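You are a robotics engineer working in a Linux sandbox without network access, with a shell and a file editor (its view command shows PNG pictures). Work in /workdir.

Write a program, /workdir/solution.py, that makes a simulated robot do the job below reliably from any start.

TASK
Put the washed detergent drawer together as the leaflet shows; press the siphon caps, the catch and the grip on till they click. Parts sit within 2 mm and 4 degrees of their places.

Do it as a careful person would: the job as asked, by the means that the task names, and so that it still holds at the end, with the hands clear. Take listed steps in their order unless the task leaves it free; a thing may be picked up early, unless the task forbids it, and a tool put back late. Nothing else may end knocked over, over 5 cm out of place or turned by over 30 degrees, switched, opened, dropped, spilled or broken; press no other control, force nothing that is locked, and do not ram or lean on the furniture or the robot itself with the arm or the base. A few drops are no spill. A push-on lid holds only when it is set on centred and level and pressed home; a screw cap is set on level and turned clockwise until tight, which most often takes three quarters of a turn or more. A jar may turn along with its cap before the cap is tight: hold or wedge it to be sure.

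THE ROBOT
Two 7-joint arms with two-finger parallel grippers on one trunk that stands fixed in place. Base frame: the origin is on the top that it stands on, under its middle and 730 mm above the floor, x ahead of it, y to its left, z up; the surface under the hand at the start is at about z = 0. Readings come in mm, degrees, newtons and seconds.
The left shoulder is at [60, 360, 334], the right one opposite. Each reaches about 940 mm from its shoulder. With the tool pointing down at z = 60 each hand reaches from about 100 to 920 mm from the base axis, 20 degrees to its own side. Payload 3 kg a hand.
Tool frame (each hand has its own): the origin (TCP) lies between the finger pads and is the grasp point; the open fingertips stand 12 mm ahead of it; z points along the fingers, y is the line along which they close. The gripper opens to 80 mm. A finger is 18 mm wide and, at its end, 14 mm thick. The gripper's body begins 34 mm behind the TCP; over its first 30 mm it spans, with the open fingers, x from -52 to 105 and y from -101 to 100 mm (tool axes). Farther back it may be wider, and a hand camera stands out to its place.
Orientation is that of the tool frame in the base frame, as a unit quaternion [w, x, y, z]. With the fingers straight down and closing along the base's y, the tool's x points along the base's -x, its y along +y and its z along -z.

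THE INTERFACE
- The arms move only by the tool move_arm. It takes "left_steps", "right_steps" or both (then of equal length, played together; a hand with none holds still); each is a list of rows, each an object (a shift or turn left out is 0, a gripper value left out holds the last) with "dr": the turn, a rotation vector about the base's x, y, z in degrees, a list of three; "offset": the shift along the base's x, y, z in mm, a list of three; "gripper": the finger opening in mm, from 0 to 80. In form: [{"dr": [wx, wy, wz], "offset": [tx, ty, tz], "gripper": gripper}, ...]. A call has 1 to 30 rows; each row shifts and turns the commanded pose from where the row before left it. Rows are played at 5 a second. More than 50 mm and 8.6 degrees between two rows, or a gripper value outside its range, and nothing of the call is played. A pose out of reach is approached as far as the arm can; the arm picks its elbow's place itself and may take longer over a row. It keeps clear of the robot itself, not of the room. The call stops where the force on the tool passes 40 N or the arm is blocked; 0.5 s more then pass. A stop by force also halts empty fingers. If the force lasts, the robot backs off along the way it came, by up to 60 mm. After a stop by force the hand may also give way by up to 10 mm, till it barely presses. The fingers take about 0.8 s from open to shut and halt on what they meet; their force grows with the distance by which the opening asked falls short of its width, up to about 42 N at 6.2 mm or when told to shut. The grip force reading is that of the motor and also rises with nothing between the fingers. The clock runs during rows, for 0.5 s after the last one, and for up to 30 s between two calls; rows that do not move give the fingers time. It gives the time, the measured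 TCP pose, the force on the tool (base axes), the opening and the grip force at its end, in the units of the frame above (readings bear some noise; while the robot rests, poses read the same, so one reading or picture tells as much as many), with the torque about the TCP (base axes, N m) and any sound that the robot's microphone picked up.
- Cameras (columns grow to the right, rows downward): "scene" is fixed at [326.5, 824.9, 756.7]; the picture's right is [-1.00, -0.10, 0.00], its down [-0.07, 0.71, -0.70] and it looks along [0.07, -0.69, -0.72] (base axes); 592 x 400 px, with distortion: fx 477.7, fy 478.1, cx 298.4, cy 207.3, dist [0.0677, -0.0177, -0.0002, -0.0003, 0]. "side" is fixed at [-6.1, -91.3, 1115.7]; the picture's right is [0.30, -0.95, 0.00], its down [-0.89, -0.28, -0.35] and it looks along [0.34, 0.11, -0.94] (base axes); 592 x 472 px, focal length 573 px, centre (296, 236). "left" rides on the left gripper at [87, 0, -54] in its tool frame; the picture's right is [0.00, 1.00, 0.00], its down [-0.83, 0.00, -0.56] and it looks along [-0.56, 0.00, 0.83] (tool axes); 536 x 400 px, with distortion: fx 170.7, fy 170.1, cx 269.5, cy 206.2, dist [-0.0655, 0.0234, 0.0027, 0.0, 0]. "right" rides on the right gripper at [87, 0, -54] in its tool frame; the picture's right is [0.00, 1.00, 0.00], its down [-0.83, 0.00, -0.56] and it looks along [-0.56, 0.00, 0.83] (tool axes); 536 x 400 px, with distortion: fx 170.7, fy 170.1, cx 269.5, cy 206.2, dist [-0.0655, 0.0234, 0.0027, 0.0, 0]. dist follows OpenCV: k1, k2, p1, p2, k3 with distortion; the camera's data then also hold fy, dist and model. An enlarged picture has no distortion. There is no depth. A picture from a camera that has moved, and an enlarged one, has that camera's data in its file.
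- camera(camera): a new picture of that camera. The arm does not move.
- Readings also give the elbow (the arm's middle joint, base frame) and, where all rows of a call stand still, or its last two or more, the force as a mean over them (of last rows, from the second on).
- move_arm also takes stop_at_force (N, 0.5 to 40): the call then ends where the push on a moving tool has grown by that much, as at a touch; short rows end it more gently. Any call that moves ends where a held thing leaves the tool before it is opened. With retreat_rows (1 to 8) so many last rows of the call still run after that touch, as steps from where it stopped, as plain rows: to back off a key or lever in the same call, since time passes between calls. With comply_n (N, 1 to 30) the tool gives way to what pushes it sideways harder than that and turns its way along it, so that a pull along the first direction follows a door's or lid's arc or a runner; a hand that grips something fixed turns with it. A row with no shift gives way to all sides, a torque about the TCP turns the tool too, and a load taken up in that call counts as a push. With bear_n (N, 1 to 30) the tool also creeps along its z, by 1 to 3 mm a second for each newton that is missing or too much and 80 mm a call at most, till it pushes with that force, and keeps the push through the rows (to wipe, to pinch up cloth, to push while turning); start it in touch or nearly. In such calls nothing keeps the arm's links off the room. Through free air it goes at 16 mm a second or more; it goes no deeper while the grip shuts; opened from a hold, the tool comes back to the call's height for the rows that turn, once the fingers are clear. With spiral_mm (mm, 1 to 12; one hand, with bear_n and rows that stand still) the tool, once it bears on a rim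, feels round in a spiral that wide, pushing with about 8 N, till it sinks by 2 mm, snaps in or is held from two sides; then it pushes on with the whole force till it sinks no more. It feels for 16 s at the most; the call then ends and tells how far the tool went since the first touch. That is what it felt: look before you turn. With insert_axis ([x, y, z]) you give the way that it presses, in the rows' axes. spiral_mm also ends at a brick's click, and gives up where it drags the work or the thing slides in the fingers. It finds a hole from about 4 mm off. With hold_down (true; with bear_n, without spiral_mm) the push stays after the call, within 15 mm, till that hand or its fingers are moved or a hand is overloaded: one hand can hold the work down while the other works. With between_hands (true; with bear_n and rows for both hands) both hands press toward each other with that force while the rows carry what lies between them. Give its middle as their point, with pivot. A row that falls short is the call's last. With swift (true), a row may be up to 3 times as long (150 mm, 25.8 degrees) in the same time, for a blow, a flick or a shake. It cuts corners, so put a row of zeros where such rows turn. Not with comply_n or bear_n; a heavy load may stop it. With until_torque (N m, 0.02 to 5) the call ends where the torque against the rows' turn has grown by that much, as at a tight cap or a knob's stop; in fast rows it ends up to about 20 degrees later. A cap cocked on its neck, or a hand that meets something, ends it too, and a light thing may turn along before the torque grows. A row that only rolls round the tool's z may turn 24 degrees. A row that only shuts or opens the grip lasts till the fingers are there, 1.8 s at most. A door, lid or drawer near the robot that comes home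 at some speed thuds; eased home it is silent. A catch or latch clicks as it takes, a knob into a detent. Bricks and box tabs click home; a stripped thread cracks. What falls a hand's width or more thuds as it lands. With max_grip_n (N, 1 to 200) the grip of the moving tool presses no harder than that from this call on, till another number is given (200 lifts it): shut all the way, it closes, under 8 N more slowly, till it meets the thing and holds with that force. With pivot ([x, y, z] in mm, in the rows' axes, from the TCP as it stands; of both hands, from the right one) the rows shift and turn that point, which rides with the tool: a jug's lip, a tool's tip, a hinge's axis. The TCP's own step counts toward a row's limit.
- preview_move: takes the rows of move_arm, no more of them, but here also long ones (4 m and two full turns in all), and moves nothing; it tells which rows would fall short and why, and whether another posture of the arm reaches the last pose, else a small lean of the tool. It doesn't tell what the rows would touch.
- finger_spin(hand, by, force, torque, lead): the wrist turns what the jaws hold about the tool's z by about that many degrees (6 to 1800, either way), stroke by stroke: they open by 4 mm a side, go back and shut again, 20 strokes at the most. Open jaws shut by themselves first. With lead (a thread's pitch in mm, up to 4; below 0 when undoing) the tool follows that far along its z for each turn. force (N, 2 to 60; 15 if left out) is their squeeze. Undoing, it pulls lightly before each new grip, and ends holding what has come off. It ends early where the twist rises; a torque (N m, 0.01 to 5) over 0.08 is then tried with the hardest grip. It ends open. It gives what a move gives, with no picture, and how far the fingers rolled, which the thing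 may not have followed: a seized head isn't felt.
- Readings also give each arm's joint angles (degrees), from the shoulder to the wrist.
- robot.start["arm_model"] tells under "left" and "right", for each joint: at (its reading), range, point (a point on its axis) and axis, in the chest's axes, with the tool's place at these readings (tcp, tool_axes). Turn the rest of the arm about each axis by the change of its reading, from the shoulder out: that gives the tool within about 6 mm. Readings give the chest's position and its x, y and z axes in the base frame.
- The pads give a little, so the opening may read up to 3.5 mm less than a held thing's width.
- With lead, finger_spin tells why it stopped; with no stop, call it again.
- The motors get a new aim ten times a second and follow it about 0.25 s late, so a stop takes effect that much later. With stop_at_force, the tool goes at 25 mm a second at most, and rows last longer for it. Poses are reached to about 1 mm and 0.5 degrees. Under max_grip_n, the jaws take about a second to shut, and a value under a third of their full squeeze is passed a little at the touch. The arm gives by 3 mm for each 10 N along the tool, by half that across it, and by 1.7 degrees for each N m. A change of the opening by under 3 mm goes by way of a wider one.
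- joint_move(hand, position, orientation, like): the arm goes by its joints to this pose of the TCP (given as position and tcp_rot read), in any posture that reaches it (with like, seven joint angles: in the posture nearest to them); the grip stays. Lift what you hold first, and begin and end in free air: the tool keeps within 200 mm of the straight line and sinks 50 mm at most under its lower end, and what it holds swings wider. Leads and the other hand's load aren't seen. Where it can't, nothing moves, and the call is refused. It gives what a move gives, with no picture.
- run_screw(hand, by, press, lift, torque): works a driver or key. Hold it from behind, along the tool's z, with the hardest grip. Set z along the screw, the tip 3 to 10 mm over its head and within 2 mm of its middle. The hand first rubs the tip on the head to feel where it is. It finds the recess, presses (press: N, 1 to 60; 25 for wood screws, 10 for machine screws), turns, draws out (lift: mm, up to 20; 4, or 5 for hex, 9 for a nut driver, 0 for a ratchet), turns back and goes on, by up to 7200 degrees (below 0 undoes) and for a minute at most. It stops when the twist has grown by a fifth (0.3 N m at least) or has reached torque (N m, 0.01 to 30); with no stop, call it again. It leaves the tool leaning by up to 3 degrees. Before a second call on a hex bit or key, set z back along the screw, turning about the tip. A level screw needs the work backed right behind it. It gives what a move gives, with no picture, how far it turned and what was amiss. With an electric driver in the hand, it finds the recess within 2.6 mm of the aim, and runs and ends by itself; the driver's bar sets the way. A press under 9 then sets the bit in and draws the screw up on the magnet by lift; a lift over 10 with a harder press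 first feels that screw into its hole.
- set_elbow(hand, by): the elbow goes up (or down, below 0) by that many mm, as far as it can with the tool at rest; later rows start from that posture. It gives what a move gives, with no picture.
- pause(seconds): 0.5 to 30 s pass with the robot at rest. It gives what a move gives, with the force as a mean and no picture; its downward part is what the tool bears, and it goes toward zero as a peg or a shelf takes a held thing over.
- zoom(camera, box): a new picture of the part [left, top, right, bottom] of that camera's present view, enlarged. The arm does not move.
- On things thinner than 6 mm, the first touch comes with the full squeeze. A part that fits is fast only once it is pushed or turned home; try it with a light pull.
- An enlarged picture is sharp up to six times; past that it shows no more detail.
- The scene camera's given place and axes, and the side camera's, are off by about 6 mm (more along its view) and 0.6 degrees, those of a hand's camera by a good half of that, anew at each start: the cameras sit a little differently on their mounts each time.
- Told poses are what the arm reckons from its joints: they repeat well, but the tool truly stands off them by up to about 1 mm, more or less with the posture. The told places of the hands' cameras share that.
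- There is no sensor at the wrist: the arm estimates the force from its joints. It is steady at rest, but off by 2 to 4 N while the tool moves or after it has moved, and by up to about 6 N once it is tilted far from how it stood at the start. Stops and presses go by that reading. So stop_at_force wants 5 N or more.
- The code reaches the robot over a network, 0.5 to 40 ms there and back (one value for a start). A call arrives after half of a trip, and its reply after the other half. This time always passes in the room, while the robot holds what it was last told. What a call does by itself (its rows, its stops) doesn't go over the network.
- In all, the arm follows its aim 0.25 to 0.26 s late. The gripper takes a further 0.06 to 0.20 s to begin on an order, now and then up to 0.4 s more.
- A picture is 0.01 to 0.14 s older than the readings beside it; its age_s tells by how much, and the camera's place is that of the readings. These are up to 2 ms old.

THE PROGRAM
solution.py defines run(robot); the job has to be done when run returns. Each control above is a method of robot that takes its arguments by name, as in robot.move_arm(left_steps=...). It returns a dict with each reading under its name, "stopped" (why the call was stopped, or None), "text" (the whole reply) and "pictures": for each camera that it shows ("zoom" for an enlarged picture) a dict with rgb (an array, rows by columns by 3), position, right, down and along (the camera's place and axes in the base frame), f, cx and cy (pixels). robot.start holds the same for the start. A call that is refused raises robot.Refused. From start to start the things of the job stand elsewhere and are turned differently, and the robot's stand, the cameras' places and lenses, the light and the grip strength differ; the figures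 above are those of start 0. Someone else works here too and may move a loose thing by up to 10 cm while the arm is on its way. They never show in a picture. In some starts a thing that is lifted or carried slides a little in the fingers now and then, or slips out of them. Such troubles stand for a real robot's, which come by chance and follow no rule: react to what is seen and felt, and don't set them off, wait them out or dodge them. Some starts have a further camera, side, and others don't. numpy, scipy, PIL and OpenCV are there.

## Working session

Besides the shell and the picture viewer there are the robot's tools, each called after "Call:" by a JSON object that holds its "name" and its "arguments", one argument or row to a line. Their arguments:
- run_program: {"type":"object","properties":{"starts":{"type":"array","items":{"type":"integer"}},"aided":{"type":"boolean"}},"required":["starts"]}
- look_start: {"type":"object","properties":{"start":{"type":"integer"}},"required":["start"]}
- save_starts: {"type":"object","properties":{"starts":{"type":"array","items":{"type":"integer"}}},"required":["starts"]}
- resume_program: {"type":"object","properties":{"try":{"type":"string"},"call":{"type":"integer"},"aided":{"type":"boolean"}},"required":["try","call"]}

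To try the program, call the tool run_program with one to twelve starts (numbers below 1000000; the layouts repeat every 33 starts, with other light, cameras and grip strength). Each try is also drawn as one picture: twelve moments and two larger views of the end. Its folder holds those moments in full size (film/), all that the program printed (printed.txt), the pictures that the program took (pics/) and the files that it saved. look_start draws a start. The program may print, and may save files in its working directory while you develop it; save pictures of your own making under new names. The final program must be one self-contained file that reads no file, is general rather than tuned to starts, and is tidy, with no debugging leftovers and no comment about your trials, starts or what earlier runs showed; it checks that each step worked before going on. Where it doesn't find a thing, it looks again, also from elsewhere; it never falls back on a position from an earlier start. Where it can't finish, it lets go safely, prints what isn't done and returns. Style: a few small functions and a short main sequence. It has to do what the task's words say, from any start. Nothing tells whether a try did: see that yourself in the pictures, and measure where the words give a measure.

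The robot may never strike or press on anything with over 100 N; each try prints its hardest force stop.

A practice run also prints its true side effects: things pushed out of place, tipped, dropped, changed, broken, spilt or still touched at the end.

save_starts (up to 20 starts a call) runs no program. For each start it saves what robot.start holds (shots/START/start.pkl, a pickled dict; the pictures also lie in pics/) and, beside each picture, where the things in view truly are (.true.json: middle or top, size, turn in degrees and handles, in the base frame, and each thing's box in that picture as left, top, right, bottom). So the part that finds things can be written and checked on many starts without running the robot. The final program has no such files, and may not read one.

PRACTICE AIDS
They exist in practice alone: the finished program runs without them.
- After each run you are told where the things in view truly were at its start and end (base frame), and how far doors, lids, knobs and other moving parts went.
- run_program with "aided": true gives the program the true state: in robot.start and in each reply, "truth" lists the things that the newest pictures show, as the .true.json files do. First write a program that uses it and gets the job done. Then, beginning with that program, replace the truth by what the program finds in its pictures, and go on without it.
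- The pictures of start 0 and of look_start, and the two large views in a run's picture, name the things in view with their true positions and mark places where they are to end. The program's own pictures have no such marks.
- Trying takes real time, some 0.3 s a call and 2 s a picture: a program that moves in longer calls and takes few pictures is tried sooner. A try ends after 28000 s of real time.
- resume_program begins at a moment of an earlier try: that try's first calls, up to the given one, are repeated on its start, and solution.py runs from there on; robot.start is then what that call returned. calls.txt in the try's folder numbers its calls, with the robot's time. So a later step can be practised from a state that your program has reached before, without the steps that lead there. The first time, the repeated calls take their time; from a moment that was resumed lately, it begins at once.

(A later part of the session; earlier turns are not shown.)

```bash
cd /workdir && cat src/h_handling.py
```

```text
# ---------------------------------------------------------------- handling the things

def approach(arm, goal, distances, back=UP):
    """Goes to a pose by stages, each of which makes up for the lag of the one before."""
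    with arm.attempt(goal):
        for distance in distances:
            stage = shift(*back * distance) @ goal
            arm.check(arm.slide(stage, 5, stop_at_force=12), stage, 3)


def grab(arm, joints, grasp):
    """Takes a last look at the thing from this posture, and closes the fingers on it."""
    bench, thing = arm.bench, grasp.thing
    arm.go(joints)
    guess = bench.poses[thing]
    views, reaches = [arm.picture(bench.corners(thing))], (8, 3, 1.5, 1)
    pose, match = (fit(thing, guess, views, bench.things(thing), (2, 2, 2, 1, 1, 1), reaches) if arm.other.load
                   else fit_at_rest(bench, thing, guess, views, reaches))
    if match < FAIR_MATCH:
        raise Failed(f'the {thing.name} is not where it was')
    bench.note(thing, pose)
    goal = pose @ inv(grasp.pose)
    arm.open(grasp.opening())
    try:
        approach(arm, goal, (30, 12, 0), -goal[:3, Z])
        arm.open(0)
        if not max(1, grasp.width - 4) < arm.opening < grasp.width + 2.5:
            arm.mishaps.append(goal)
            raise Failed(f'the fingers missed the {thing.name}')
    except Failed:
        release(arm, -goal[:3, Z], grasp.opening())
        raise
    arm.load = replace(grasp)


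def release(arm, back=UP, width=None):
    """Lets go, and draws the hand back."""
    arm.load = None
    arm.open(width or arm.opening + RELEASE_SLACK)
    arm.play(arm.rows(shift(*HOVER * back) @ arm.tool, 15) + [{'gripper': 80}])


def is_fast(arm):
    """Tries by a light pull whether the held thing is fast in its seat: then the drawer body comes along."""
    bench, start, seat = arm.bench, arm.tool, arm.held.seat
    if norm((bench.poses[arm.held] - bench.poses[BODY] @ seat)[:3, 3]) > 10:
        return False
    arm.slide(shift(z=10) @ start, 2, stop_at_force=12)
    body, match = fit(BODY, shift(z=4) @ bench.poses[BODY], [arm.picture(bench.corners(BODY))], bench.things(BODY),
                      (3, 3, 6, 3, 3, 1), (14, 6, 2.5, 1.5))
    fast = match > GOOD_MATCH and (body @ seat - seat)[Z, 3] > 4
    if fast:
        arm.slide(start, 2, stop_at_force=12)
    return fast


def pick(arm, joints, grasp):
    bench, thing = arm.bench, grasp.thing
    grab(arm, joints, grasp)
    if is_fast(arm):
        release(arm)
        bench.count_as_fitted(thing)
    else:
        arm.slide(shift(z=lift_height(bench, thing, bench.poses[thing]) + 25) @ arm.tool, 10)


def set_down(arm, joints, pose):
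    arm.go(joints)
    arm.slide(shift(z=-4) @ pose @ inv(arm.load.pose), 2, stop_at_force=6)
    release(arm)


def sweep(arm, joints, start, move, thing):
    bench = arm.bench
    arm.go(joints)
    arm.load.tries += 1
    arm.load.pose = inv(arm.tool) @ fit_in_hand(arm, [arm.picture(bench.corners(arm.held))])[0]
    try:
        approach(arm, start @ inv(arm.load.pose), (20, 8, 0))
        arm.slide(move @ arm.tool, 4, stop_at_force=10)
        bench.note(thing, move @ bench.poses[thing])
    finally:
        arm.slide(shift(z=HOVER) @ arm.tool, 10)


def fit_in_hand(arm, views):
    """The pose of the held thing, which may have slid or turned between the fingers, and how well it matches."""
    results = []
    for sag, pivot in ((0, 0), (10, 0), (0, -8), (0, 8), (18, 0), (0, -18), (0, 18)):
        guess = shift(z=-sag) @ arm.tool @ turn(Y, pivot) @ arm.load.pose
        results.append(fit(arm.held, guess, views, arm.bench.things(arm.held), (3, 2, 5, 0.7, 3, 0.7),
                           (14, 6, 2.5, 1.5, 1), arm.tool))
        if results[-1][1] > SURE_MATCH:
            break
    return max(results, key=itemgetter(1))


def hand_over(arm, joints, grasp, other_joints):
    bench, thing, views = arm.bench, arm.held, []
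    arm.go(joints)
    arm.load.tries += 1
    while len(views) < 2:
        views.append(look_at(bench.corners(thing), [arm.other], views))
    bench.note(thing, fit_in_hand(arm, views)[0])
    grab(arm.other, other_joints, grasp)
    release(arm, -arm.tool[:3, Z])


def drag_body(arm, joints, grasp, move):
    try:
        grab(arm, joints, grasp)
        arm.slide(move @ arm.tool, 4, stop_at_force=20)
        release(arm)
    finally:
        locate(arm.bench, BODY)


def see_body(arm):
    """The drawer body's pose as this hand's camera sees it from where it is."""
    bench = arm.bench
    view = arm.picture(bench.corners(BODY))
    pose, match = fit_at_rest(bench, BODY, bench.poses[BODY], [view], (10, 4, 2, 1.5))
    if match < GOOD_MATCH:
        locate(bench, BODY)
        raise Failed('the drawer body is not where it was')
    bench.note(BODY, pose)
    return pose


def aim(arm, seat):
    """Measures the held thing and the drawer body together; gives the tool pose that has the thing in its seat."""
    bench, grasp, thing = arm.bench, arm.load, arm.held
    own, aside = arm.picture(bench.corners(thing)), None
    held, match = fit_in_hand(arm, [own])
    if thing.plate or grasp.tries > 1 or match < GOOD_MATCH:        # a hand's own camera sees a plate only edge on
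        with suppress(NoWay):
            aside, body_from_aside = look_at(bench.corners(thing), [arm.other], [own]), see_body(arm.other)
        arm.other.go(arm.REST)
    body = see_body(arm)
    if aside:
        aside.tool = body @ inv(body_from_aside) @ aside.tool
        held, match = fit_in_hand(arm, [own, aside])
    if match < FAIR_MATCH:
        raise Failed(f'the {thing.name} is not held as it should be')
    grasp.pose = inv(own.tool) @ held
    return body @ seat @ inv(grasp.pose)


def feel_around(arm, radius):
    """Bears down lightly while the held thing circles and twists a little, so that it finds its way in."""
    phase = np.linspace(0, 1, 30)
    swell = np.minimum(phase / 0.9, (1 - phase) / 0.1)
    path = np.column_stack([radius * swell * np.cos(20 * phase), radius * swell * np.sin(20 * phase),
                            radius / 3 * np.sin(10 * np.pi * phase)])
    rows = [{'offset': [x, y, 0], 'dr': [0, 0, twist]} for x, y, twist in np.diff(path, axis=0).tolist()]
    arm.play(rows, bear_n=6, insert_axis=[0, 0, -1])


def press_home(arm, home, depth):
    """Lowers the held thing into a seat of this depth, till the tool is at its home pose or the thing clicks."""
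    bench, thing = arm.bench, arm.held

    def left():
        return (arm.tool - home)[Z, 3]

    near = max(depth / 7, 4.5) if thing.clicks else depth / 9
    for radius in (0, 1.5) if thing.plate else (0, 2, 3, 4):
        if radius:
            feel_around(arm, radius)
        arm.slide(shift(z=-left() - 6) @ arm.tool, 2, stop_at_force=8)
        if left() < near and bench.clicks < 1:
            arm.slide(shift(z=-16) @ arm.tool, 1, stop_at_force=35 if thing.clicks else 14)
        if bench.clicks > 0 if thing.clicks else left() < near:
            return
    if not is_fast(arm):
        raise Failed(f'the {thing.name} did not go home')


def looks_seated(bench, thing):
    views, corners = [], thing.shape.bounds
    for _ in range(4):
        with suppress(Failed):
            views.append(look_at(bench.corners(thing), bench.arms, views))
            see_body(views[-1].arm)
            seat = bench.poses[thing]
            pose, match = fit(thing, seat, views[-1:], bench.things(thing), (0.5, 0.5, 3, 1, 1, 0.5), (6, 2.5, 1.5))
            if match > GOOD_MATCH and abs(carry(pose, corners) - carry(seat, corners)).max() < 2:
                return True
    return False


def insert(arm, joints, seat):
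    bench, thing = arm.bench, arm.held
    arm.go(joints)
    arm.load.tries += 1
    home, depth = aim(arm, seat), lift_height(bench, thing, bench.poses[BODY] @ seat)
    try:
        approach(arm, home, depth + np.array([13, 4, -3]))
        press_home(arm, home, depth)
    except Failed:
        arm.slide(shift(z=depth + 25 - (arm.tool - home)[Z, 3]) @ arm.tool, 5)
        raise
    release(arm)
    bench.count_as_fitted(thing)
    if not (bench.clicks > 0 if thing.clicks else looks_seated(bench, thing)):
        bench.fitted.remove(thing)
        raise Failed(f'the {thing.name} does not sit right')


def next_move(bench, thing):
    """What to do next to get the thing into its seat."""
    for arm in bench.arms:
        if arm.load:
            onward = planners(bench, thing) if arm.held is thing else [via_sweep(bench, thing)]
            for planner in chain(onward, anywhere(bench, arm.held)):
                if action := planner(arm, arm.load)[1]:
                    return action
            raise Failed(f'there is no place for the {arm.held.name}')
    if not can_seat(bench, [thing], 9):
        to_do = STEPS[STEPS.index(thing):]
        if action := plan_drag(bench, lambda: can_seat(bench, to_do, 7)) or plan_drag(bench, lambda: can_seat(bench, [thing], 7)):
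            return action
    locate(bench, thing)
    onward = planners(bench, thing)
    action = (plan_pick(bench, thing, onward[:-1], limit=12)
              or plan_pick(bench, thing, onward)
              or plan_clearing(bench, thing)
              or plan_pick(bench, thing, onward, tight=True)
              or plan_raking(bench, thing)
              or within_reach(bench, thing) and plan_drag(bench, lambda: plan_pick(bench, thing, [via_seat]))
              or plan_pick(bench, thing, anywhere(bench, thing), tight=True)
              or plan_drag(bench, lambda: within_reach(bench, thing)))
    if not action:
        raise Failed(f'no hand gets at the {thing.name} or its seat')
    return action


def assemble(bench, thing):
    bench.clicks, troubles = 0, [f'the {thing.name} could not be brought to its seat']
    for _ in range(25):
        if thing in bench.fitted:
            return
        try:
            next_move(bench, thing)()
        except Failed as why:
            troubles.append(str(why))
            if troubles.count(str(why)) > 5:
                break
            if isinstance(why, Blocked):
                look_again(bench, thing)
    raise Failed(troubles[-1])


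def withdraw(bench):
    """Sets down what is still held, and takes the hands away."""
    for arm in bench.arms:
        with suppress(Failed):
            if arm.load and (action := via_table(bench, arm.held, steady=False)(arm, arm.load)[1]):
                action()
        with suppress(Failed):
            if arm.load:
                set_down(arm, arm.joints, arm.held.shape.lowered(bench.poses[arm.held]))
    for arm in bench.arms:
        with suppress(Failed):
            arm.go(arm.REST)


def run(robot):
    bench = Bench(robot)
    try:
        take_stock(bench)
        for thing in STEPS:
            assemble(bench, thing)
    except (Failed, robot.Refused) as why:
        print(f'Stopped: {why}. Not fitted:', ', '.join(thing.name for thing in STEPS if thing not in bench.fitted))
    withdraw(bench)
```

```bash
cd /workdir && cat src/c_arm.py src/d_motion.py
```

```text
# ---------------------------------------------------------------- the arms' kinematics and outline

LINKS = [(Z, (0, 0, 0)), (Y, (0, 0, 0)), (Z, (0, 0, 0)), (Y, (82.5, 0, 316)),
         (Z, (-82.5, 0, 384)), (Y, (0, 0, 0)), (Z, (-88, 0, 207))]
LINK_BALLS = [
    [ball(0, -25, -75, 58), ball(0, -62, 0, 66)],
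    [ball(0, 62, 0, 66), ball(0, 25, 75, 58), ball(0, 0, 140, 58), ball(0, 0, 195, 56)],
    [ball(10, 5, 245, 55), ball(50, 30, 285, 54), ball(82.5, 55, 316, 57)],
    [ball(0, -55, 0, 57), ball(-45, -28, 42, 54), ball(-82.5, 0, 100, 56)],
    [ball(0, 0, -228, 56), ball(0, 32, -170, 44), ball(0, 62, -115, 36), ball(0, 72, -60, 40), ball(0, 75, 0, 54)],
    [ball(0, -5, 0, 52), ball(-88, 0, -36, 47), ball(-88, 0, 20, 48), ball(-88, 0, 75, 47)]]
FOOT = [block((-140, 20), (-78, 78), (-334, -322), 14), ball(0, 0, -300, 76), ball(-70, 0, -295, 80),
        ball(-10, 0, -245, 70), ball(0, 0, -195, 58), ball(0, 0, -150, 58), ball(0, 0, -115, 58)]
KEEP_OUT = [block((-140, 4), (-3, 3), (-334, -206), 89)]      # the robot keeps its hands this far from an arm's foot
MAST = [ball(0, 0, 22, 54), block((-100, 72), (-26, 26), (40, 98))] + [
    ball(-0.2 * h, 0, 98 + h, 24) for h in range(15, 700, 30)]
TABLE = np.array([block((-1500, 1500), (-1500, 1500), (-100, 0))])
EASY_POSTURE = np.array([0, -10, 0, 135, 0, 55, -30])
DOWN = turn(Y, 180)


@cache
def finger_blocks(opening):
    half = opening / 2
    return [block((-width, width), (side * (half + inner), side * (half + outer)), zs)
            for width, inner, outer, zs in ((9, 0, 14, (-6, 10.5)), (10, 6, 21, (-18, -6)), (10.5, 4, 27, (-34, -18)))
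            for side in SIDES]


PALM = [block((-20, 20), (-101, 101), (-60, -37), 3), block((-31, 31), (-103, 103), (-130, -55), 3),
        block((-52, -20), (-20, 20), (-85, -42), 3), block((72, 105), (-14, 14), (-78, -42), 3),
        block((30, 90), (-7, 7), (-105, -72), 3)]


def link_poses(shoulder, joints):
    """The poses of the seven links for each row of joint angles; the last is the tool's."""
    pose, poses = shoulder, []
    for (axis, offset), angle in zip(LINKS, np.asarray(joints, float).T):
        pose = pose @ shift(*offset) @ turn(axis, angle)
        poses.append(pose)
    return poses


def postures(shoulder, limits, tool):
    """Joint angles within the limits that give the tool this pose, with the last joint sampled."""
    last, wrist_side, shoulder_side = np.array(list(product(np.arange(*limits[6], 4), SIDES, SIDES))).T
    wrist = inv(shoulder) @ tool @ turn(Z, -last) @ inv(shift(*LINKS[6][1]))
    back = inv(wrist)[:, :3, 3]
    upper, fore = np.array(LINKS[3][1]), np.array(LINKS[4][1])
    with np.errstate(invalid='ignore'):
        bend = np.arccos(((back ** 2).sum(1) - upper @ upper - fore @ fore) / (2 * norm(upper) * norm(fore)))
        elbow = np.degrees(bend + np.arctan2(upper[X], upper[Z]) - np.arctan2(fore[X], fore[Z]))
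        plain = -(turn(Y, -elbow)[:, :3, :3] @ upper + fore)
        roll = 90 + wrist_side * np.degrees(np.arccos(-back[:, Y] / plain[:, X]))
    pitch = np.degrees(np.arctan2(plain[:, X] * np.cos(np.radians(roll)), plain[:, Z])
                       - np.arctan2(back[:, X], back[:, Z]))
    rest = wrist @ turn(Y, -pitch) @ turn(Z, -roll) @ turn(Y, -elbow)
    first = np.degrees([np.arctan2(shoulder_side * rest[:, Y, Z], shoulder_side * rest[:, X, Z]),
                        shoulder_side * np.arccos(rest[:, Z, Z].clip(-1, 1)),
                        np.arctan2(shoulder_side * rest[:, Z, Y], -shoulder_side * rest[:, Z, X])])
    joints = np.column_stack([(np.column_stack([*first, elbow, roll, pitch]) + 180) % 360 - 180, last])
    return joints[slack(limits, joints) >= 0]


def slack(limits, joints):
    return np.minimum(joints - limits[:, 0], limits[:, 1] - joints).min(-1)


def follow(shoulder, joints, tool):
    """The postures that these turn into when the tool goes to a pose nearby."""
    for _ in range(4):
        links = link_poses(shoulder, joints)
        axes = np.stack([link[:, :3, axis] for link, (axis, _) in zip(links, LINKS)], 1)
        levers = np.stack([(links[-1] - link)[:, :3, 3] for link in links], 1)
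        effect = np.concatenate([np.radians(np.cross(axes, levers)), axes], 2)
        error = step_between(links[-1], tool)[..., None]
        joints = joints + (effect @ np.linalg.solve(effect.swapaxes(1, 2) @ effect + 1e-3 * np.eye(6), error))[..., 0]
    return joints


# ---------------------------------------------------------------- moving the arms

@dataclass(eq=False)
class Grasp:
    thing: Thing
    pose: np.ndarray        # of the thing in the tool frame
    width: float
    unsteadiness: float
    slack: float = 16       # how much wider than the thing the fingers open to take it
    tries: int = 0          # at putting the thing in

    def opening(self, slack_=None):
        return min(80, self.width + (slack_ or self.slack))


class Bench:
    """The robot, and where everything is believed to be."""

    def __init__(self, robot):
        self.robot, self.readings = robot, dict(robot.start)
        self.arms = [Arm(self, 'left'), Arm(self, 'right')]
        self.area = np.array([(-100, -490), (720, 490)])        # the part of the table known to be free of walls
        self.poses, self.fitted, self.views, self.clicks = {}, [], [], 0
        self.random = np.random.default_rng(0)
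        self.rough = set()                                      # the things that were only seen from afar

    def call(self, control, **arguments):
        reply = getattr(self.robot, control)(**arguments)
        self.readings.update(reply)
        heard = reply['text'].partition('heard:')[2].partition('\n')[0]
        self.clicks += heard.count('snap') - heard.count('pop')     # a part pops when it comes undone again
        return reply

    def note(self, thing, pose):
        """Records where a thing is; what is fitted to the drawer body goes along with it."""
        for part in self.fitted if thing is BODY else []:
            self.poses[part] = pose @ inv(self.poses[BODY]) @ self.poses[part]
        self.poses[thing] = pose

    def count_as_fitted(self, thing):
        self.note(thing, self.poses[BODY] @ thing.seat)
        self.fitted.append(thing)

    @contextmanager
    def supposing(self):
        """Lets the poses be changed for a while, to think a move through."""
        poses = dict(self.poses)
        try:
            yield
        finally:
            self.poses = poses

    @property
    def wanted(self):
        """The part whose turn it is."""
        return next((part for part in STEPS if part not in self.fitted), None)

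    def free_arms(self):
        return [arm for arm in self.arms if not arm.load]

    def loose_parts(self):
        return [part for part in STEPS if part not in self.fitted + [arm.held for arm in self.arms]]

    def corners(self, thing):
        return carry(self.poses[thing], thing.shape.bounds)

    def things(self, *but):
        blocks = [placed(pose, grown(thing.shape.blocks, 4 * (thing in self.rough)))
                  for thing, pose in self.poses.items() if thing not in but]
        return np.vstack(blocks or [np.zeros((0, 16))])

    def screens(self, thing, pose):
        """What would hide parts of a thing at this pose."""
        with self.supposing():
            self.note(thing, pose)
            return self.things(thing)

    def surroundings(self, *but):
        """All that stands on the table, with the robot at rest."""
        return np.vstack([self.obstacles(*but)[1:], *[arm.neighbours() for arm in self.arms]])

    def obstacles(self, *but):
        """The things, the table and its two walls; till the leaflet is found, all room that it might take up."""
        (far, left), wide = self.area[1], (-1500, 1500)
        room = [block((far, 1500), wide, wide, 15), block(wide, (left, 1500), wide, 15)]
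        if LEAFLET not in self.poses:
            room.append(block((80, 1500), wide, (0, 275)))
        return np.vstack([TABLE, room, self.things(*but)])


def shortest_path(lengths, passable):
    """The way from node 0 to node 1 of a graph whose links are only tested when they are needed."""
    passable = cache(passable)
    for _ in range(250):
        towards, path = dijkstra(lengths, indices=1, return_predecessors=True)[1], [0]
        while towards[path[-1]] >= 0:
            a, b = path[-1], towards[path[-1]]
            if not passable(a, b):
                lengths[a, b] = lengths[b, a] = np.inf
                lengths[[a, b]] += 40       # other links of these nodes are likely to be blocked too
                break
            path.append(b)
        if path[-1] == 1:
            return path[1:]


class Arm:
    REST = np.array([0, -40, 0, 105, 0, 115, 0.])

    def __init__(self, bench, name):
        self.bench, self.name = bench, name
        model = bench.readings['arm_model'][name]
        self.signs = np.where(np.arange(7) % 2, 1, np.sign(model['axis'][0][Z]))
        self.limits = np.sort(np.array(model['range']) * self.signs[:, None])
        self.limbs = [placed(np.diag([1., self.signs[0], 1, 1]), balls) for balls in LINK_BALLS]    # one arm is mirrored
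        self.shoulder = shift(*np.add(bench.readings['chest position'], model['point'][0]))
        self.first_picture = bench.readings['pictures'][name]
        self.bias = np.zeros(3)                     # from the told tool position to that of the latest picture
        self.told_mount = inv(self.tool) @ camera_pose(self.first_picture)
        self.mount = self.told_mount
        self.table_tone = None                      # how its camera renders the table
        self.load = None                            # the grasp of what it holds
        self.mishaps = []                           # the tool poses at which something went wrong

    def read(self, what):
        return np.array(self.bench.readings[f'{self.name}_{what}'])

    @property
    def other(self):
        return next(arm for arm in self.bench.arms if arm is not self)

    @property
    def held(self):
        return self.load and self.load.thing

    @property
    def joints(self):
        return self.read('joint angles') * self.signs

    @property
    def opening(self):
        return float(self.read('grip_width'))

    @property
    def tool(self):
        pose = shift(*self.read('position') + self.bias)
        pose[:3, :3] = Rotation.from_quat(np.roll(self.read('tcp_rot'), -1)).as_matrix()
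        return pose

    @property
    def camera(self):
        return self.tool @ self.mount

    def tool_at(self, joints):
        return link_poses(self.shoulder, joints)[-1]

    def hand(self, tools, opening=None):
        """The blocks of the hand at these poses: empty with the given opening, or else as it is now."""
        blocks = [placed(tools, PALM + finger_blocks(self.opening if opening is None else opening))]
        if self.load and opening is None:
            blocks.append(placed(tools @ self.load.pose, self.load.thing.shape.blocks))
        return np.concatenate(blocks, -2)

    def outline(self, joints):
        links = link_poses(self.shoulder, joints)
        return np.vstack([placed(self.shoulder, FOOT), *map(placed, links, self.limbs + [PALM + finger_blocks(self.opening)])])

    def neighbours(self):
        """The mast, and the other arm where it rests."""
        return np.vstack([MAST, self.other.outline(self.REST)])

    def clearance(self, joints, obstacles, opening=None):
        """For each posture, the hand's distance from the obstacles, and the least of the arm's other distances."""
        links = link_poses(self.shoulder, joints)
        limbs, hand = list(map(placed, links, self.limbs)), self.hand(links[-1], opening)
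        base = np.hstack([placed(np.tile(self.shoulder, (len(joints), 1, 1)), FOOT), limbs[0], limbs[1][:, :2]])
        feet = np.vstack([placed(arm.shoulder, KEEP_OUT) for arm in self.bench.arms])
        others = [gap(np.hstack([*limbs[4:], hand]), base), gap(placed(links[-1], PALM), feet),
                  gap(np.hstack([*limbs[2:], hand]), self.neighbours()), gap(np.hstack(limbs[2:]), obstacles)]
        return gap(hand, obstacles), np.min(others, 0)

    def strain(self, joints):
        """How awkward each posture is, and how far from the present one."""
        return (norm((joints - EASY_POSTURE) * [0.5, 0.3, 1, 0.3, 1, 0.3, 0.2], axis=-1) / 100
                + norm(joints - self.joints, axis=-1) / 300 + 5 / (1 + slack(self.limits, joints).clip(0)))

    def folding(self, tool):
        """A cost for tool poses at which the arm may fold up tight, where straight moves get stuck."""
        x, y, z = (inv(tool) @ self.shoulder)[:3, 3]
        wrist_to_shoulder = np.hypot(np.hypot(x, y) - 88, z + 207)
        return np.clip((245 - wrist_to_shoulder) / 12, 0, 4) ** 2

    def misgiving(self, stroke):
        """A cost for going back to where something went wrong, the more so with the tool turned the same way."""
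        steps = [step_between(np.array(stroke), pose) for pose in self.mishaps]
        return sum(3 for step in steps for part in (step, step[:, :3]) if norm(part, axis=1).min() < 12)

    def reach(self, stroke, obstacles, opening=None):
        """The cost and posture at the stroke's first pose from which the tool best goes through the others."""
        joints = postures(self.shoulder, self.limits, stroke[-1])
        cost = np.zeros(len(joints))
        for tool in reversed(stroke):
            if not len(joints):
                break
            joints = follow(self.shoulder, joints, tool)
            free, own = self.clearance(joints, obstacles, opening)
            missed = abs(self.tool_at(joints) - tool).max((1, 2))
            good = (free > 0.5) & (own > 8) & (slack(self.limits, joints) > 2) & (missed < 0.5)
            joints, cost = joints[good], np.maximum(cost, self.strain(joints) + (30 - own) ** 2 / 100)[good]
        risk = max(map(self.folding, stroke)) + self.misgiving(stroke)
        return (cost.min() + risk, joints[cost.argmin()]) if len(joints) else NO_PLAN

    def waypoints(self, ends):
        """Postures worth trying between two others: about the straight way, above it, and close to its ends."""
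        random = self.bench.random
        vias = ends[0] + random.uniform(-0.1, 1.1, (80, 1)).clip(0, 1) * (ends[1] - ends[0])
        detours = (self.REST - vias) * random.uniform(0, 1, vias.shape) ** np.resize((3, 0.5), 7) + random.normal(0, 20, vias.shape)
        line, near = np.tile(np.linspace(*ends, 7), (3, 1)), np.tile(ends, (16, 1))
        shifts = np.vstack([np.outer(np.repeat((30, 60, 100), 7), UP), random.uniform((-70, -70, 0), 70, (32, 3))])
        bases = np.vstack([line, near])
        shifted = follow(self.shoulder, bases, np.array([shift(*step) for step in shifts]) @ self.tool_at(bases))
        return np.vstack([vias + random.uniform(0, 1, (80, 1)) * detours, shifted]).clip(*(self.limits + (6, -6)).T)

    def route(self, goal):
        """Postures that lead to the goal by clear straight moves of the joints; the margin shrinks toward the ends."""
        obstacles = np.vstack([self.bench.obstacles(self.held), self.other.outline(self.other.joints)])
        ends = np.array([self.joints, goal])
        at_ends = np.array(self.clearance(ends, obstacles))[..., None]

        def clear(joints):
            need = at_ends - 2 + margin ** 2 / 1000 * norm(joints - ends[:, None], axis=2)
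            return (np.array(self.clearance(joints, obstacles)) > need.min(1).clip(None, margin)).all(0)

        def passable(a, b):
            return clear(np.linspace(nodes[a], nodes[b], int(norm(nodes[a] - nodes[b]) / 3) + 13)).all()

        for margin in (20, 20, 14, 14, 10, 10, 6, 6, 6):
            vias = self.waypoints(ends)
            nodes = np.vstack([ends, vias[clear(vias)]])
            heights = self.tool_at(nodes)[:, Z, 3] * bool(self.load)
            lengths = norm(nodes[:, None] - nodes, axis=2) + abs(heights[:, None] - heights) / 4 + 40
            if path := shortest_path(lengths, passable):
                return nodes[path]
        raise NoWay(f'the {self.name} arm has no clear way')

    def call(self, control, **arguments):
        """Makes a move, and notices if the load is lost on the way."""
        reply = self.bench.call(control, **arguments)
        if thing := self.held:
            self.bench.note(thing, self.tool @ self.load.pose)
            if reply['stopped'] and 'stop_at_force' not in arguments:
                self.bench.call('pause', seconds=0.5)
            if self.opening < 1:
                self.load = None
                self.bench.note(thing, thing.shape.lowered(self.bench.poses[thing]))
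                self.open(80)
                raise Failed(f'the {thing.name} slipped out of the fingers')
        return reply

    def swing(self, joints, halvings=3):
        """Turns the joints straight to a posture, in shorter stages if need be."""
        tool = self.tool_at(joints)
        try:
            reply = self.call('joint_move', hand=self.name, position=tool[:3, 3].tolist(),
                              orientation=np.roll(Rotation.from_matrix(tool[:3, :3]).as_quat(), 1).tolist(),
                              like=(joints * self.signs).tolist())
        except self.bench.robot.Refused:
            if halvings:
                for stage in ((self.joints + joints) / 2, joints):
                    self.swing(stage, halvings - 1)
                return
            reply = self.slide(tool)
        self.check(reply, tool, 12)

    def check(self, reply, goal, tolerance):
        """Makes sure that a move got to its goal."""
        if norm((self.tool - goal)[:3, 3]) > tolerance:
            if reply['stopped']:
                raise Blocked(f'the {self.name} arm met something')
            raise NoWay(f'the {self.name} arm fell short')

    @contextmanager
    def attempt(self, tool):
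        """Remembers the tool pose if what is tried there fails, so that another is chosen next time."""
        try:
            yield
        except (NoWay, Blocked):
            self.mishaps.append(tool)
            raise

    def get_clear(self):
        """Lifts the hand straight up till it and its load touch nothing."""
        for _ in range(5):
            if gap(self.hand(self.tool[None]), self.bench.obstacles(self.held, self.other.held, LEAFLET)) > 1:
                return
            self.slide(shift(z=20) @ self.tool, 5, stop_at_force=12)
        raise NoWay(f'the {self.name} hand does not get clear')

    def go(self, goal):
        """Moves through free air into a posture."""
        if abs(goal - self.joints).max() < 1:
            return
        if goal is not self.REST and not self.other.load:
            self.other.go(self.REST)
        self.get_clear()
        with self.attempt(self.tool_at(goal)):
            for via in self.route(goal):
                for joints in np.linspace(self.joints, via, 2 + int(norm(via - self.joints) / 90))[1:]:
                    self.swing(joints)

    def rows(self, goal, pace):
        step = step_between(self.tool, goal)
        count = int(np.clip(np.ceil(max(norm(step[:3]) / pace, norm(step[3:]) / min(8, pace / 2))), 1, 28))
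        return [{'offset': (step[:3] / count).tolist(), 'dr': (step[3:] / count).tolist()}] * count

    def play(self, rows, **options):
        return self.call('move_arm', **{self.name + '_steps': rows}, **options)

    def slide(self, goal, pace=20, **options):
        """Moves the tool straight to a pose."""
        return self.play(self.rows(goal, pace), **options)

    def open(self, width):
        return self.play([{'gripper': float(np.clip(width, 0, 80))}])

    def picture(self, points=None):
        """A view from the hand's camera, enlarged to the given points if there are any."""
        if points is None:
            picture = self.bench.robot.camera(camera=self.name)['pictures'][self.name]
        else:
            size = np.array(self.first_picture['rgb'].shape[1::-1])
            rays = carry(inv(self.camera), points)
            pixels = cv2.projectPoints((rays / rays[:, 2:].clip(1)).clip(-2, 2), np.zeros(3), np.zeros(3),
                                       lens_of(self.first_picture), np.array(self.first_picture.get('dist', [0.] * 5)))[0][:, 0]
            low = (pixels.min(0) - 12).clip(0, size - 30)
            high = (pixels.max(0) + 12).clip(low + 30, size)
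            picture = self.bench.robot.zoom(camera=self.name, box=[int(v) for v in (*low, *high)])['pictures']['zoom']
        view = View(self, picture)
        self.bias = view.tool[:3, 3] - self.read('position')
        return view

    def viewpoints(self, points, used=()):
        """Costs and postures from which the camera sees a box aslant, and not as the used views do; best first."""
        sides = points[[1, 2, 4]] - points[0]
        middle, obstacles, found = points.mean(0), self.bench.obstacles(), []
        if self.other.load:
            obstacles = np.vstack([obstacles, self.other.outline(self.other.joints)])
        near = max(190, 1.5 * norm(points - middle, axis=1).max())
        screens = np.vstack([obstacles, placed(self.shoulder, FOOT), self.neighbours()])
        screens = screens[(abs(screens[:, :3] - middle) > np.ptp(points, axis=0) / 2).any(1)]
        for yaw, (far, lean) in product(range(0, 360, 24), ((1, -10), (1.1, 5), (1.3, -25), (1.5, -10), (1.3, 20), (2, 0))):
            tool = turn(Z, yaw) @ DOWN @ turn(Y, lean)
            camera = tool @ self.mount
            eye = middle - near * far * camera[:3, Z]
            hidden = screened((points + middle) / 2, eye, screens).mean()
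            stale = sum(max(0, camera[:3, Z] @ view.camera[:3, Z] - 0.5) for view in used)
            joints = postures(self.shoulder, self.limits, shift(*eye - camera[:3, 3]) @ tool)[::3]
            facing = abs(unit(sides) @ camera[:3, Z])
            edge_on = max(0, 0.35 - facing.min()) + 1.5 * max(0, 0.7 - facing @ unit(1 / norm(sides, axis=1)))
            found += zip(self.strain(joints) + 2 * far + 6 * (hidden + stale + edge_on), joints)
        found.sort(key=COST)
        for first in range(0, len(found), 50):
            batch = found[first:first + 50]
            free = np.minimum(*self.clearance(np.array([joints for _, joints in batch]), obstacles))
            yield from (option for option, distance in zip(batch, free) if distance > 25)
```

```bash
cd /workdir && cat src/e_vision.py src/f_finding.py
```

```text
# ---------------------------------------------------------------- seeing

# Ranges of lightness, of red over blue and of green, each in per cent (logarithmic) against the table's colour.
COLOURS = {'table': [(-60, 40), (-12, 11), (-5, 4)], 'white': [(-10, 130), (17, 48), (-3, 9)],
           'pale': [(22, 120), (-14, 9), (-3, 7)], 'grey': [(-110, 42), (7, 44), (-4, 7)],
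           'black': [(-130, 12), (13, 34), (-4, 5)], 'wood': [(-90, 60), (55, 108), (0, 15)],
           'yellow': [(-110, 70), (85, 190), (17, 60)], 'teal': [(-140, 50), (-60, 40), (14, 42)],
           'blue': [(-120, 60), (-100, -19), (-10, 7)], 'green': [(-110, 70), (2, 48), (22, 70)],
           'red': [(-130, 50), (55, 170), (-60, -15)], 'plain grey': [(-90, 65), (8, 29), (-4, 7)]}
SHADES = np.array([[1 / 3, 1 / 3, 1 / 3], [1, 0, -1], [-1 / 2, 1, -1 / 2]]).T * 100


def camera_pose(picture):
    pose = shift(*picture['position'])
    pose[:3, :3] = Rotation.from_matrix(np.column_stack([picture[k] for k in ('right', 'down', 'along')])).as_matrix()
    return pose


def lens_of(picture):
    return np.array([[picture['f'], 0, picture['cx'] - 0.5],
                     [0, picture.get('fy', picture['f']), picture['cy'] - 0.5], [0, 0, 1]])


class View:
    """A picture from a hand's camera."""

    def __init__(self, arm, picture):
        self.arm, self.lens = arm, lens_of(picture)
        self.tool = camera_pose(picture) @ inv(arm.told_mount)
        self.robot = np.vstack([MAST] + [each.outline(each.joints) for each in arm.bench.arms])
        self.rgb = picture['rgb']
        if 'dist' in picture:
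            self.rgb = cv2.undistort(self.rgb, self.lens, np.array(picture['dist'], float))
        self.tones = np.log(cv2.GaussianBlur(self.rgb.astype(np.float32), (0, 0), 0.7) + 12)
        self.size = np.array(self.rgb.shape[1::-1])

    @property
    def camera(self):
        return self.tool @ self.arm.mount

    def pixels(self, points):
        rays = carry(self.lens @ inv(self.camera)[:3], points)
        return rays[..., :2] / rays[..., 2:].clip(1, None)

    def sample(self, image, points):
        pixels = self.pixels(points).astype(np.float32)
        return cv2.remap(image, pixels, None, cv2.INTER_LINEAR, borderMode=cv2.BORDER_REPLICATE)

    def shows(self, points, screens):
        inside = (abs(self.pixels(points) - self.size / 2) < self.size / 2 - 4).all(1)
        inside[inside] = ~screened(points[inside], self.camera[:3, 3], np.vstack([self.robot, screens]))
        return inside

    @cached_property
    def table(self):
        """Which pixels of a wide view show the table, the bluest of the large things in it."""
        warmth = self.tones @ SHADES[:, 1]
        return abs(warmth - np.percentile(warmth, 10) - 2) < 10

    @property
    def table_tone(self):
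        return np.median(self.tones[self.table], 0)

    @cached_property
    def shades(self):
        """Lightness, red over blue and green of each pixel, against the table around it."""
        shades = ((self.tones - self.table_tone) @ SHADES).astype(np.float32)
        nearby = cv2.GaussianBlur(np.dstack([shades * self.table[..., None], self.table]), (0, 0), 45)
        return shades - nearby[..., :3] / (nearby[..., 3:] + 0.03)

    def likeness(self, colours):
        ranges = [np.transpose(COLOURS[colour]) for colour in colours]
        depths = [(np.minimum(self.shades - low, high - self.shades) / (16, 5, 4)).min(2) for low, high in ranges]
        return (0.5 + np.max(depths, 0)).clip(0, 1)

    def hue_likeness(self, tones, colour):
        """How well samples of this view, wide or enlarged, have a colour's hue (0 to 1)."""
        shades, (low, high) = (tones - self.arm.table_tone) @ SHADES, np.transpose(COLOURS[colour])
        return (1 + 2 * np.minimum(shades - low, high - shades) / (high - low))[..., 1:].min(-1).clip(0, 1)

    def clear_part(self, screens, area, height):
        """For each pixel, whether it looks down to this height in the area, past the robot and the screens."""
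        columns, rows = self.size // 5
        pixels = box(np.linspace(0, self.size[0], columns), np.linspace(0, self.size[1], rows), (1,))
        rays, eye = pixels @ (self.camera[:3, :3] @ inv(self.lens)).T, self.camera[:3, 3]
        points = eye + rays * (height - eye[Z]) / rays[:, Z:].clip(None, -0.1)
        clear = self.shows(points, screens) & ((area[0] < points[:, :2]) & (points[:, :2] < area[1])).all(1)
        return cv2.resize(clear.reshape(columns, rows).T.astype(np.float32), self.size) > 0.99


def grid(area, height, spacing=5):
    return np.mgrid[area[0][X]:area[1][X]:spacing, area[0][Y]:area[1][Y]:spacing, height:height + 1].T[0].astype(float)


def colour_vote(views, screens, area, colours, height=14):
    """A function that tells for points what share of the views shows one of these colours there."""
    clear = [view.clear_part(grown(screens, 6), area, height) for view in views]
    maps = [np.dstack([view.likeness(colours) * part, part]).astype(np.float32) for view, part in zip(views, clear)]

    def vote(points):
        total = sum(view.sample(image, points) for view, image in zip(views, maps))
        return (total[..., 0] + 0.1) / (total[..., 1] + 0.5)
    return vote


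def hue_match(thing, pose, views, screens):
    """How well the views show the thing's hue where it would be at this pose (0 to 1)."""
    points = carry(pose, thing.shape.fringe)
    shown = np.hstack([view.hue_likeness(view.sample(view.tones, points[None])[0, view.shows(points, screens)],
                                         thing.colour_at(pose)) for view in views])
    return shown.sum() / max(len(shown), 0.4 * len(points) * len(views))


def candidates(thing, vote, area, rest, propped):
    """A few distinct poses at which the thing would fill a patch of its colour, each with its merit.
    It lies as in the given rest, or else is propped up from that."""
    random, shape = np.random.default_rng(0), thing.shape
    middle, size = carry(rest, shape.middle), shape.size.max()
    freedom = np.array([size / 2, size / 2, size / 3 * propped, 150 * propped, 150 * propped, 200])
    places = np.vstack([grid(area, middle[Z] + lift) for lift in ((0, 25, 50) if propped else (0,))])
    odds = vote(places).ravel().astype(float) ** 5
    spots = np.hstack([random.choice(places.reshape(-1, 3), 3000, p=odds / odds.sum()),
                       random.normal(0, (0.1, 0.1, 2), (3000, 3)) * freedom[3:]])
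    for keep, scatter in ((100, 0.2), (50, 0.12), (25, 0.08), (12, 0.05), (8, 0.03), (6, 0.02), (6, 0.01), (3, 0)):
        poses = turn(Z, spots[:, 5]) @ turn(Y, spots[:, 4]) @ turn(X, spots[:, 3])
        poses[:, :3, 3] = spots[:, :3]
        poses = poses @ shift(*-middle) @ rest
        filled, spilt = ((vote(probes @ poses[:, :3, :3].swapaxes(1, 2) + poses[:, None, :3, 3]) ** 2).mean(1)
                         for probes in shape.probes)
        best = []
        for i in np.argsort(spilt - filled):
            if len(best) < keep and (norm(spots[best, :3] - spots[i, :3], axis=1) > 3 * size / (keep + 5)).all():
                best.append(i)
        jitter = random.normal(0, scatter, (800 * (1 + propped) // len(best), len(best), 6)) * freedom
        jitter[0] = 0
        spots = (spots[best] + jitter).reshape(-1, 6)
    return zip((filled - spilt)[best], poses[best])


STRIDES = np.arange(-24, 25)


def edge_evidence(thing, pose, view, screens, reach):
    eye = view.camera[:3, 3]
    points, ways = thing.shape.edges(carry(inv(pose), eye))
    points, ways = carry(pose, points), ways @ pose[:3, :3].T
    shown = view.shows(points, screens)
    if not shown.any():
        return np.zeros((0, 6)), np.zeros((0, len(STRIDES)))
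    points, ways = points[shown], ways[shown]
    across = unit(np.cross(ways, points - eye))
    stride = np.maximum(reach / STRIDES[-1], 0.4 * (points - eye) @ view.camera[:3, Z] / view.lens[0, 0])[:, None]
    lines = points[:, None] + (across * stride)[:, None] * STRIDES[:, None]
    tones = np.mean([view.sample(view.tones, lines + (k * ways * stride)[:, None]) for k in (-6, -3, 0, 3, 6)], 0)
    slope = (gaussian_filter1d(tones, 1, axis=1, order=1, mode='nearest') ** 2).sum(2)
    peaks = (slope == maximum_filter1d(slope, 3)) * 1.4 * slope / (slope + 2 * gaussian_filter1d(slope, 8) + 0.02 ** 2)
    if reach > 15:      # so wide a search also meets the edges of other things
        peaks *= maximum_filter1d(view.hue_likeness(tones, thing.colour_at(pose)), 5) ** 2
    return np.hstack([across, np.radians(np.cross(points - pose[:3, 3], across))]) / stride, peaks


def fit(thing, guess, views, screens, leeway, reaches=(16, 6, 2.5, 1.5), axes=np.eye(4)):
    """The pose at which the thing's edges best match the views, and how well (0 to 1). The leeway is how far the
    guess may be off along and about the axes; each round looks as far as its reach to both sides of every edge."""
    pose, random, frame = guess, np.random.default_rng(0), np.kron(np.eye(2), axes[:3, :3]) / leeway
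    prior = frame @ frame.T
    for reach in reaches:
        effect, peaks = map(np.vstack, zip(*[edge_evidence(thing, pose, view, screens, reach) for view in views]))
        if len(peaks) < 20:
            return guess, 0
        rarity = dot(effect @ inv(effect.T @ effect / len(effect) + 20 * prior), effect)
        rarity /= rarity.sum()          # the few edges that fix a direction count as much as the many that fix another
        spread = gaussian_filter1d(peaks, 2, axis=1) * 5 * rarity
        spread[:, [0, -1]] = 0
        drift, step = step_between(guess, pose), np.zeros(6)
        scatter = inv(effect.T @ effect / len(effect) / 6 ** 2 + prior)
        for _ in range(8):
            steps = random.multivariate_normal(step, scatter, 400)
            places = (effect @ steps.T + len(STRIDES) / 2).astype(int).clip(0, len(STRIDES) - 1)
            merit = np.take_along_axis(spread, places, 1).sum(0) - 0.005 * norm((steps + drift) @ frame, axis=1) ** 2
            best = steps[merit.argsort()[-30:]]
            step, scatter = best.mean(0), np.cov(best.T) * 1.2
        step = best[-1]
        for width in (2, 2, 2, 1.5, 1.5, 1.5):
            near = peaks * np.exp(-0.5 * ((STRIDES - (effect @ step)[:, None]) / width) ** 2)
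            step = np.linalg.solve(effect.T @ (effect * dot(near, rarity)) + 0.1 * prior,
                                   effect.T @ (near * rarity) @ STRIDES - 0.1 * prior @ drift)
        pose = nudged(pose, step)
    weights = (unit(effect[:, :3]) @ turn(Z, np.arange(0, 180, 5))[:, :3, X].T) ** 4
    return pose, (near.max(1).mean() + (near.max(1) @ weights / weights.sum(0)).min()) / 2


# ---------------------------------------------------------------- finding the things

SURE_MATCH, GOOD_MATCH, FAIR_MATCH = 0.35, 0.27, 0.2


def survey(bench):
    """Takes fresh wide views of the whole table."""
    bench.views = []
    for arm, side in zip(bench.arms, (1, -1)):
        for x, y, yaw in ((330, 340, 0), (240, 130, 20), (400, 60, 50), (560, 330, 165)):
            tool = turn(Z, -side * yaw) @ DOWN @ turn(Y, 15)
            tool = shift(*(x, side * y, 480) - (tool @ arm.mount)[:3, 3]) @ tool
            joints = arm.reach([tool], bench.obstacles())[1]
            if joints is not None and not arm.load:
                arm.go(joints)
                bench.views.append(arm.picture())


def measure_table(bench):
    for arm in bench.arms:
        arm.table_tone = np.median([view.table_tone for view in bench.views if view.arm is arm], 0)
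    everywhere = np.array([(-300, -1100), (1000, 1100)])
    places = grid(everywhere, 0, 10)
    table = colour_vote(bench.views, bench.things(), everywhere, ['table'])(places) > 0.6
    xs, ys = places[0, table.sum(0) > 35, X], places[table.sum(1) > 25, 0, Y]
    bench.area = np.array([(xs.min(), ys.min()), (xs.max(), ys.max())])


def share_over(bench, support, points):
    if support not in bench.poses:
        return 0
    return (abs(carry(inv(bench.poses[support]), points) - support.shape.middle) < support.shape.size / 2)[:, :2].all(1).mean()


def fit_at_rest(bench, thing, guess, views, reaches):
    """Fits a thing that lies flat on the table or the rack, or else is propped up somehow."""
    points = carry(guess, thing.shape.marks[:, 0])
    on_rack, in_body = (share_over(bench, support, points) * (thing in STEPS) for support in (RACK, BODY))
    laid, slip, level = thing.shape.laid(guess, RACK_FLOOR * round(on_rack)), max(3, reaches[0] / 2), (guess, 0)
    if in_body < 0.3:
        level = fit(thing, laid, views, bench.screens(thing, laid), (slip, slip, slip / 5, 0.4, 0.4, 6), reaches)
    if thing not in STEPS or level[1] > SURE_MATCH and on_rack in (0, 1) and tilt_of(laid) < 1:
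        return level
    if on_rack or in_body or gap(placed(laid[None], thing.shape.blocks), bench.things(thing)) < 5:
        start = thing.shape.raised(guess, RACK_FLOOR * on_rack)
        propped = fit(thing, start, views, bench.things(thing), (slip, slip, 3, 5, 5, 6), reaches)
        return propped if propped[1] > 1.1 * level[1] else level
    return level


def fit_by_hue(bench, thing, guess, views, reaches):
    """Like fit_at_rest, but the match falls if the hue is wrong or a part would stick inside something else."""
    pose, match = fit_at_rest(bench, thing, guess, views, reaches)
    if thing in STEPS:
        points = carry(pose, thing.shape.fringe)
        inside = sunk(points, bench.things(thing, RACK, *bench.loose_parts())) & (points[:, Z] > 8)
        match *= max(0, 1 - 5 * inside.mean())
    return pose, match * hue_match(thing, pose, views, bench.screens(thing, pose))


def variants(thing, pose):
    """The poses that a rough look may have taken for this one."""
    undersides = thing.shape.undersides[:None if thing in STEPS else 1]
    poses = [pose @ flip for flip in thing.shape.lookalikes]
    return [p for p in poses if (undersides @ p[Z, :3]).min() < -0.8] or [pose]


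def best_variant(bench, thing, pose, views, reaches):
    results = [fit_by_hue(bench, thing, variant, views, reaches) for variant in variants(thing, pose)]
    return max(results, key=lambda result: result[1] * credit(result[0]))


def credit(pose):
    return 1 if tilt_of(pose) < 20 else 0.85


def search(bench, thing, fallen):
    """Rough poses of the thing in the wide views, likeliest first."""
    rests, whole, found = {}, [thing] + bench.fitted * (thing is BODY), []
    for pose in [np.eye(4), turn(X, 90), turn(Y, 90), turn(X, 150)][:None if fallen else 1]:
        rest = thing.shape.laid(pose)
        rests.setdefault(round(carry(rest, thing.shape.corners)[:, Z].max() / 8), rest)
    vote = cache(partial(colour_vote, bench.views, bench.things(RACK, *whole), bench.area))
    for propped in {False, fallen}:
        options = []
        for rest in rests.values():
            colours = frozenset(part.colour_at(rest) for part in whole)
            options += candidates(thing, vote(colours, 64 if propped else 14), bench.area, rest, propped)
        options.sort(key=COST, reverse=True)
        reaches = (16 if propped else max(16, thing.shape.size.max() / 5), 16)
        for merit, guess in options[:2 if propped else 5]:
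            if merit >= 0.4 * abs(options[0][0]):
                pose, match = best_variant(bench, thing, guess, bench.views, reaches)
                found.append((-merit * match, pose))
    return [pose for _, pose in sorted(found, key=COST)]


def look_at(points, arms, used=(), wide=False):
    """A view of the corners of a box, from another side than the used views."""
    options = [(cost, joints, arm) for arm in arms for cost, joints in islice(arm.viewpoints(points, used), 0, 20, 5)]
    for _, joints, arm in sorted(options, key=COST):
        with suppress(NoWay):
            arm.go(joints)
            return arm.picture(None if wide else points)
    raise NoWay('no camera gets a view')


def inspect(bench, thing, guess):
    """Looks closely where the thing is supposed to be, till it is clear how it lies. Tells whether it is there."""
    views, pose, reaches = [], guess, (max(16, thing.shape.size.max() / 6), 16, 6, 2.5, 1.5)
    while len(views) < 4:
        views.append(look_at(carry(pose, thing.shape.bounds), bench.free_arms(), views))
        pose = best_variant(bench, thing, pose, views[-1:], reaches)[0]
        options = [fit_at_rest(bench, thing, p, views[-1:], reaches[1:])[0] for p in variants(thing, pose)]
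        matches = np.array([[fit_by_hue(bench, thing, p, [view], reaches[2:])[1] for view in views] for p in options])
        totals = matches.sum(1) * [credit(p) for p in options]
        pose, best, rivals = options[totals.argmax()], matches[totals.argmax()], np.sort(totals)[:-1]
        if best[-1] > GOOD_MATCH and totals.max() - rivals.max(initial=GOOD_MATCH) > 0.12:
            break
        if best.max() < GOOD_MATCH:
            pose = guess
            if len(views) >= 2:
                return False
    on_rack = thing in STEPS and share_over(bench, RACK, carry(pose, thing.shape.corners)) == 1
    bench.note(thing, thing.shape.raised(pose, RACK_FLOOR * on_rack))
    bench.rough.discard(thing)
    return True


def calibrate(arm):
    """Finds how the camera truly sits on the hand, from views of the drawer body from three sides.
    Tells whether the views agree."""
    bench, views = arm.bench, []
    while len(views) < 3:
        views.append(look_at(bench.corners(BODY), [arm], views))
    fits = [fit(BODY, bench.poses[BODY], [view], bench.things(BODY), (8, 8, 5, 0.6, 0.6, 4)) for view in views]
    if min(match for _, match in fits) < GOOD_MATCH:
        return False
    seen = [carry(inv(view.camera) @ pose, BODY.shape.bounds) for view, (pose, _) in zip(views, fits)]

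    def unpack(x):
        return arm.told_mount @ nudged(np.eye(4), x[:6]), shift(*x[6:8]) @ turn(Z, x[8])

    def misfit(x):
        mount, body = unpack(x)
        errors = [carry(view.tool @ mount, corners) - carry(body, BODY.shape.bounds) for view, corners in zip(views, seen)]
        return np.append(errors, x[:6] / (4, 4, 7, 0.5, 0.5, 0.5))

    body = fits[0][0]
    best = least_squares(misfit, [*np.zeros(6), *body[:2, 3], np.degrees(np.arctan2(body[Y, X], body[X, X]))])
    if abs(best.fun[:-6]).max() > 3:
        return False
    arm.mount, bench.poses[BODY] = unpack(best.x)
    bench.rough.discard(BODY)
    return True


def look_around(bench, pose):
    """Takes fresh wide views of the table around a pose."""
    bench.views = []
    while len(bench.views) < 4:
        region = box((-110, 110), (-110, 110), (0, 40)) + [*pose[:2, 3], 0]
        bench.views.append(look_at(region, bench.free_arms(), bench.views, wide=True))


def locate(bench, thing):
    """Finds the thing exactly: where it was last seen, or else around there, or else anywhere on the table."""
    if inspect(bench, thing, bench.poses[thing]):
        return
    for look in (partial(look_around, pose=bench.poses[thing]), survey):
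        look(bench)
        if any(inspect(bench, thing, guess) for guess in search(bench, thing, thing in STEPS)[:4]):
            return
    raise Failed(f'the {thing.name} was not found')


def spot(bench, things):
    """Notes roughly where these things are in the wide views."""
    for thing in things:
        for _ in range(3):
            if poses := search(bench, thing, thing is LONG):
                bench.note(thing, poses[0])
                bench.rough.add(thing)
                break
            survey(bench)
        else:
            raise Failed(f'the {thing.name} was not found')


def look_again(bench, *but):
    """Notes anew where the drawer body and the loose parts are."""
    survey(bench)
    spot(bench, [part for part in bench.loose_parts() if part not in but])
    locate(bench, BODY)


def take_stock(bench):
    for arm in bench.arms:
        position = arm.tool[:3, 3]
        arm.slide(shift(*(position + (-40, 0, 60)).clip((300, -600, 340), (570, 340, 450)) - position) @ arm.tool, 40)
    survey(bench)
    measure_table(bench)
    spot(bench, (LEAFLET, BODY))
    for arm in reversed(bench.arms):
        if not any(calibrate(arm) or locate(bench, BODY) for _ in range(4)):
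            raise Failed('the drawer body could not be measured')
    bench.note(LEAFLET, fit_at_rest(bench, LEAFLET, bench.poses[LEAFLET], bench.views, (16, 8))[0])
    spot(bench, (RACK, GREEN_CAP, BLUE_CAP, SHORT, GATE, COVER, CATCH, PANEL, GRIP, LONG))
    with suppress(Failed):
        locate(bench, RACK)
```

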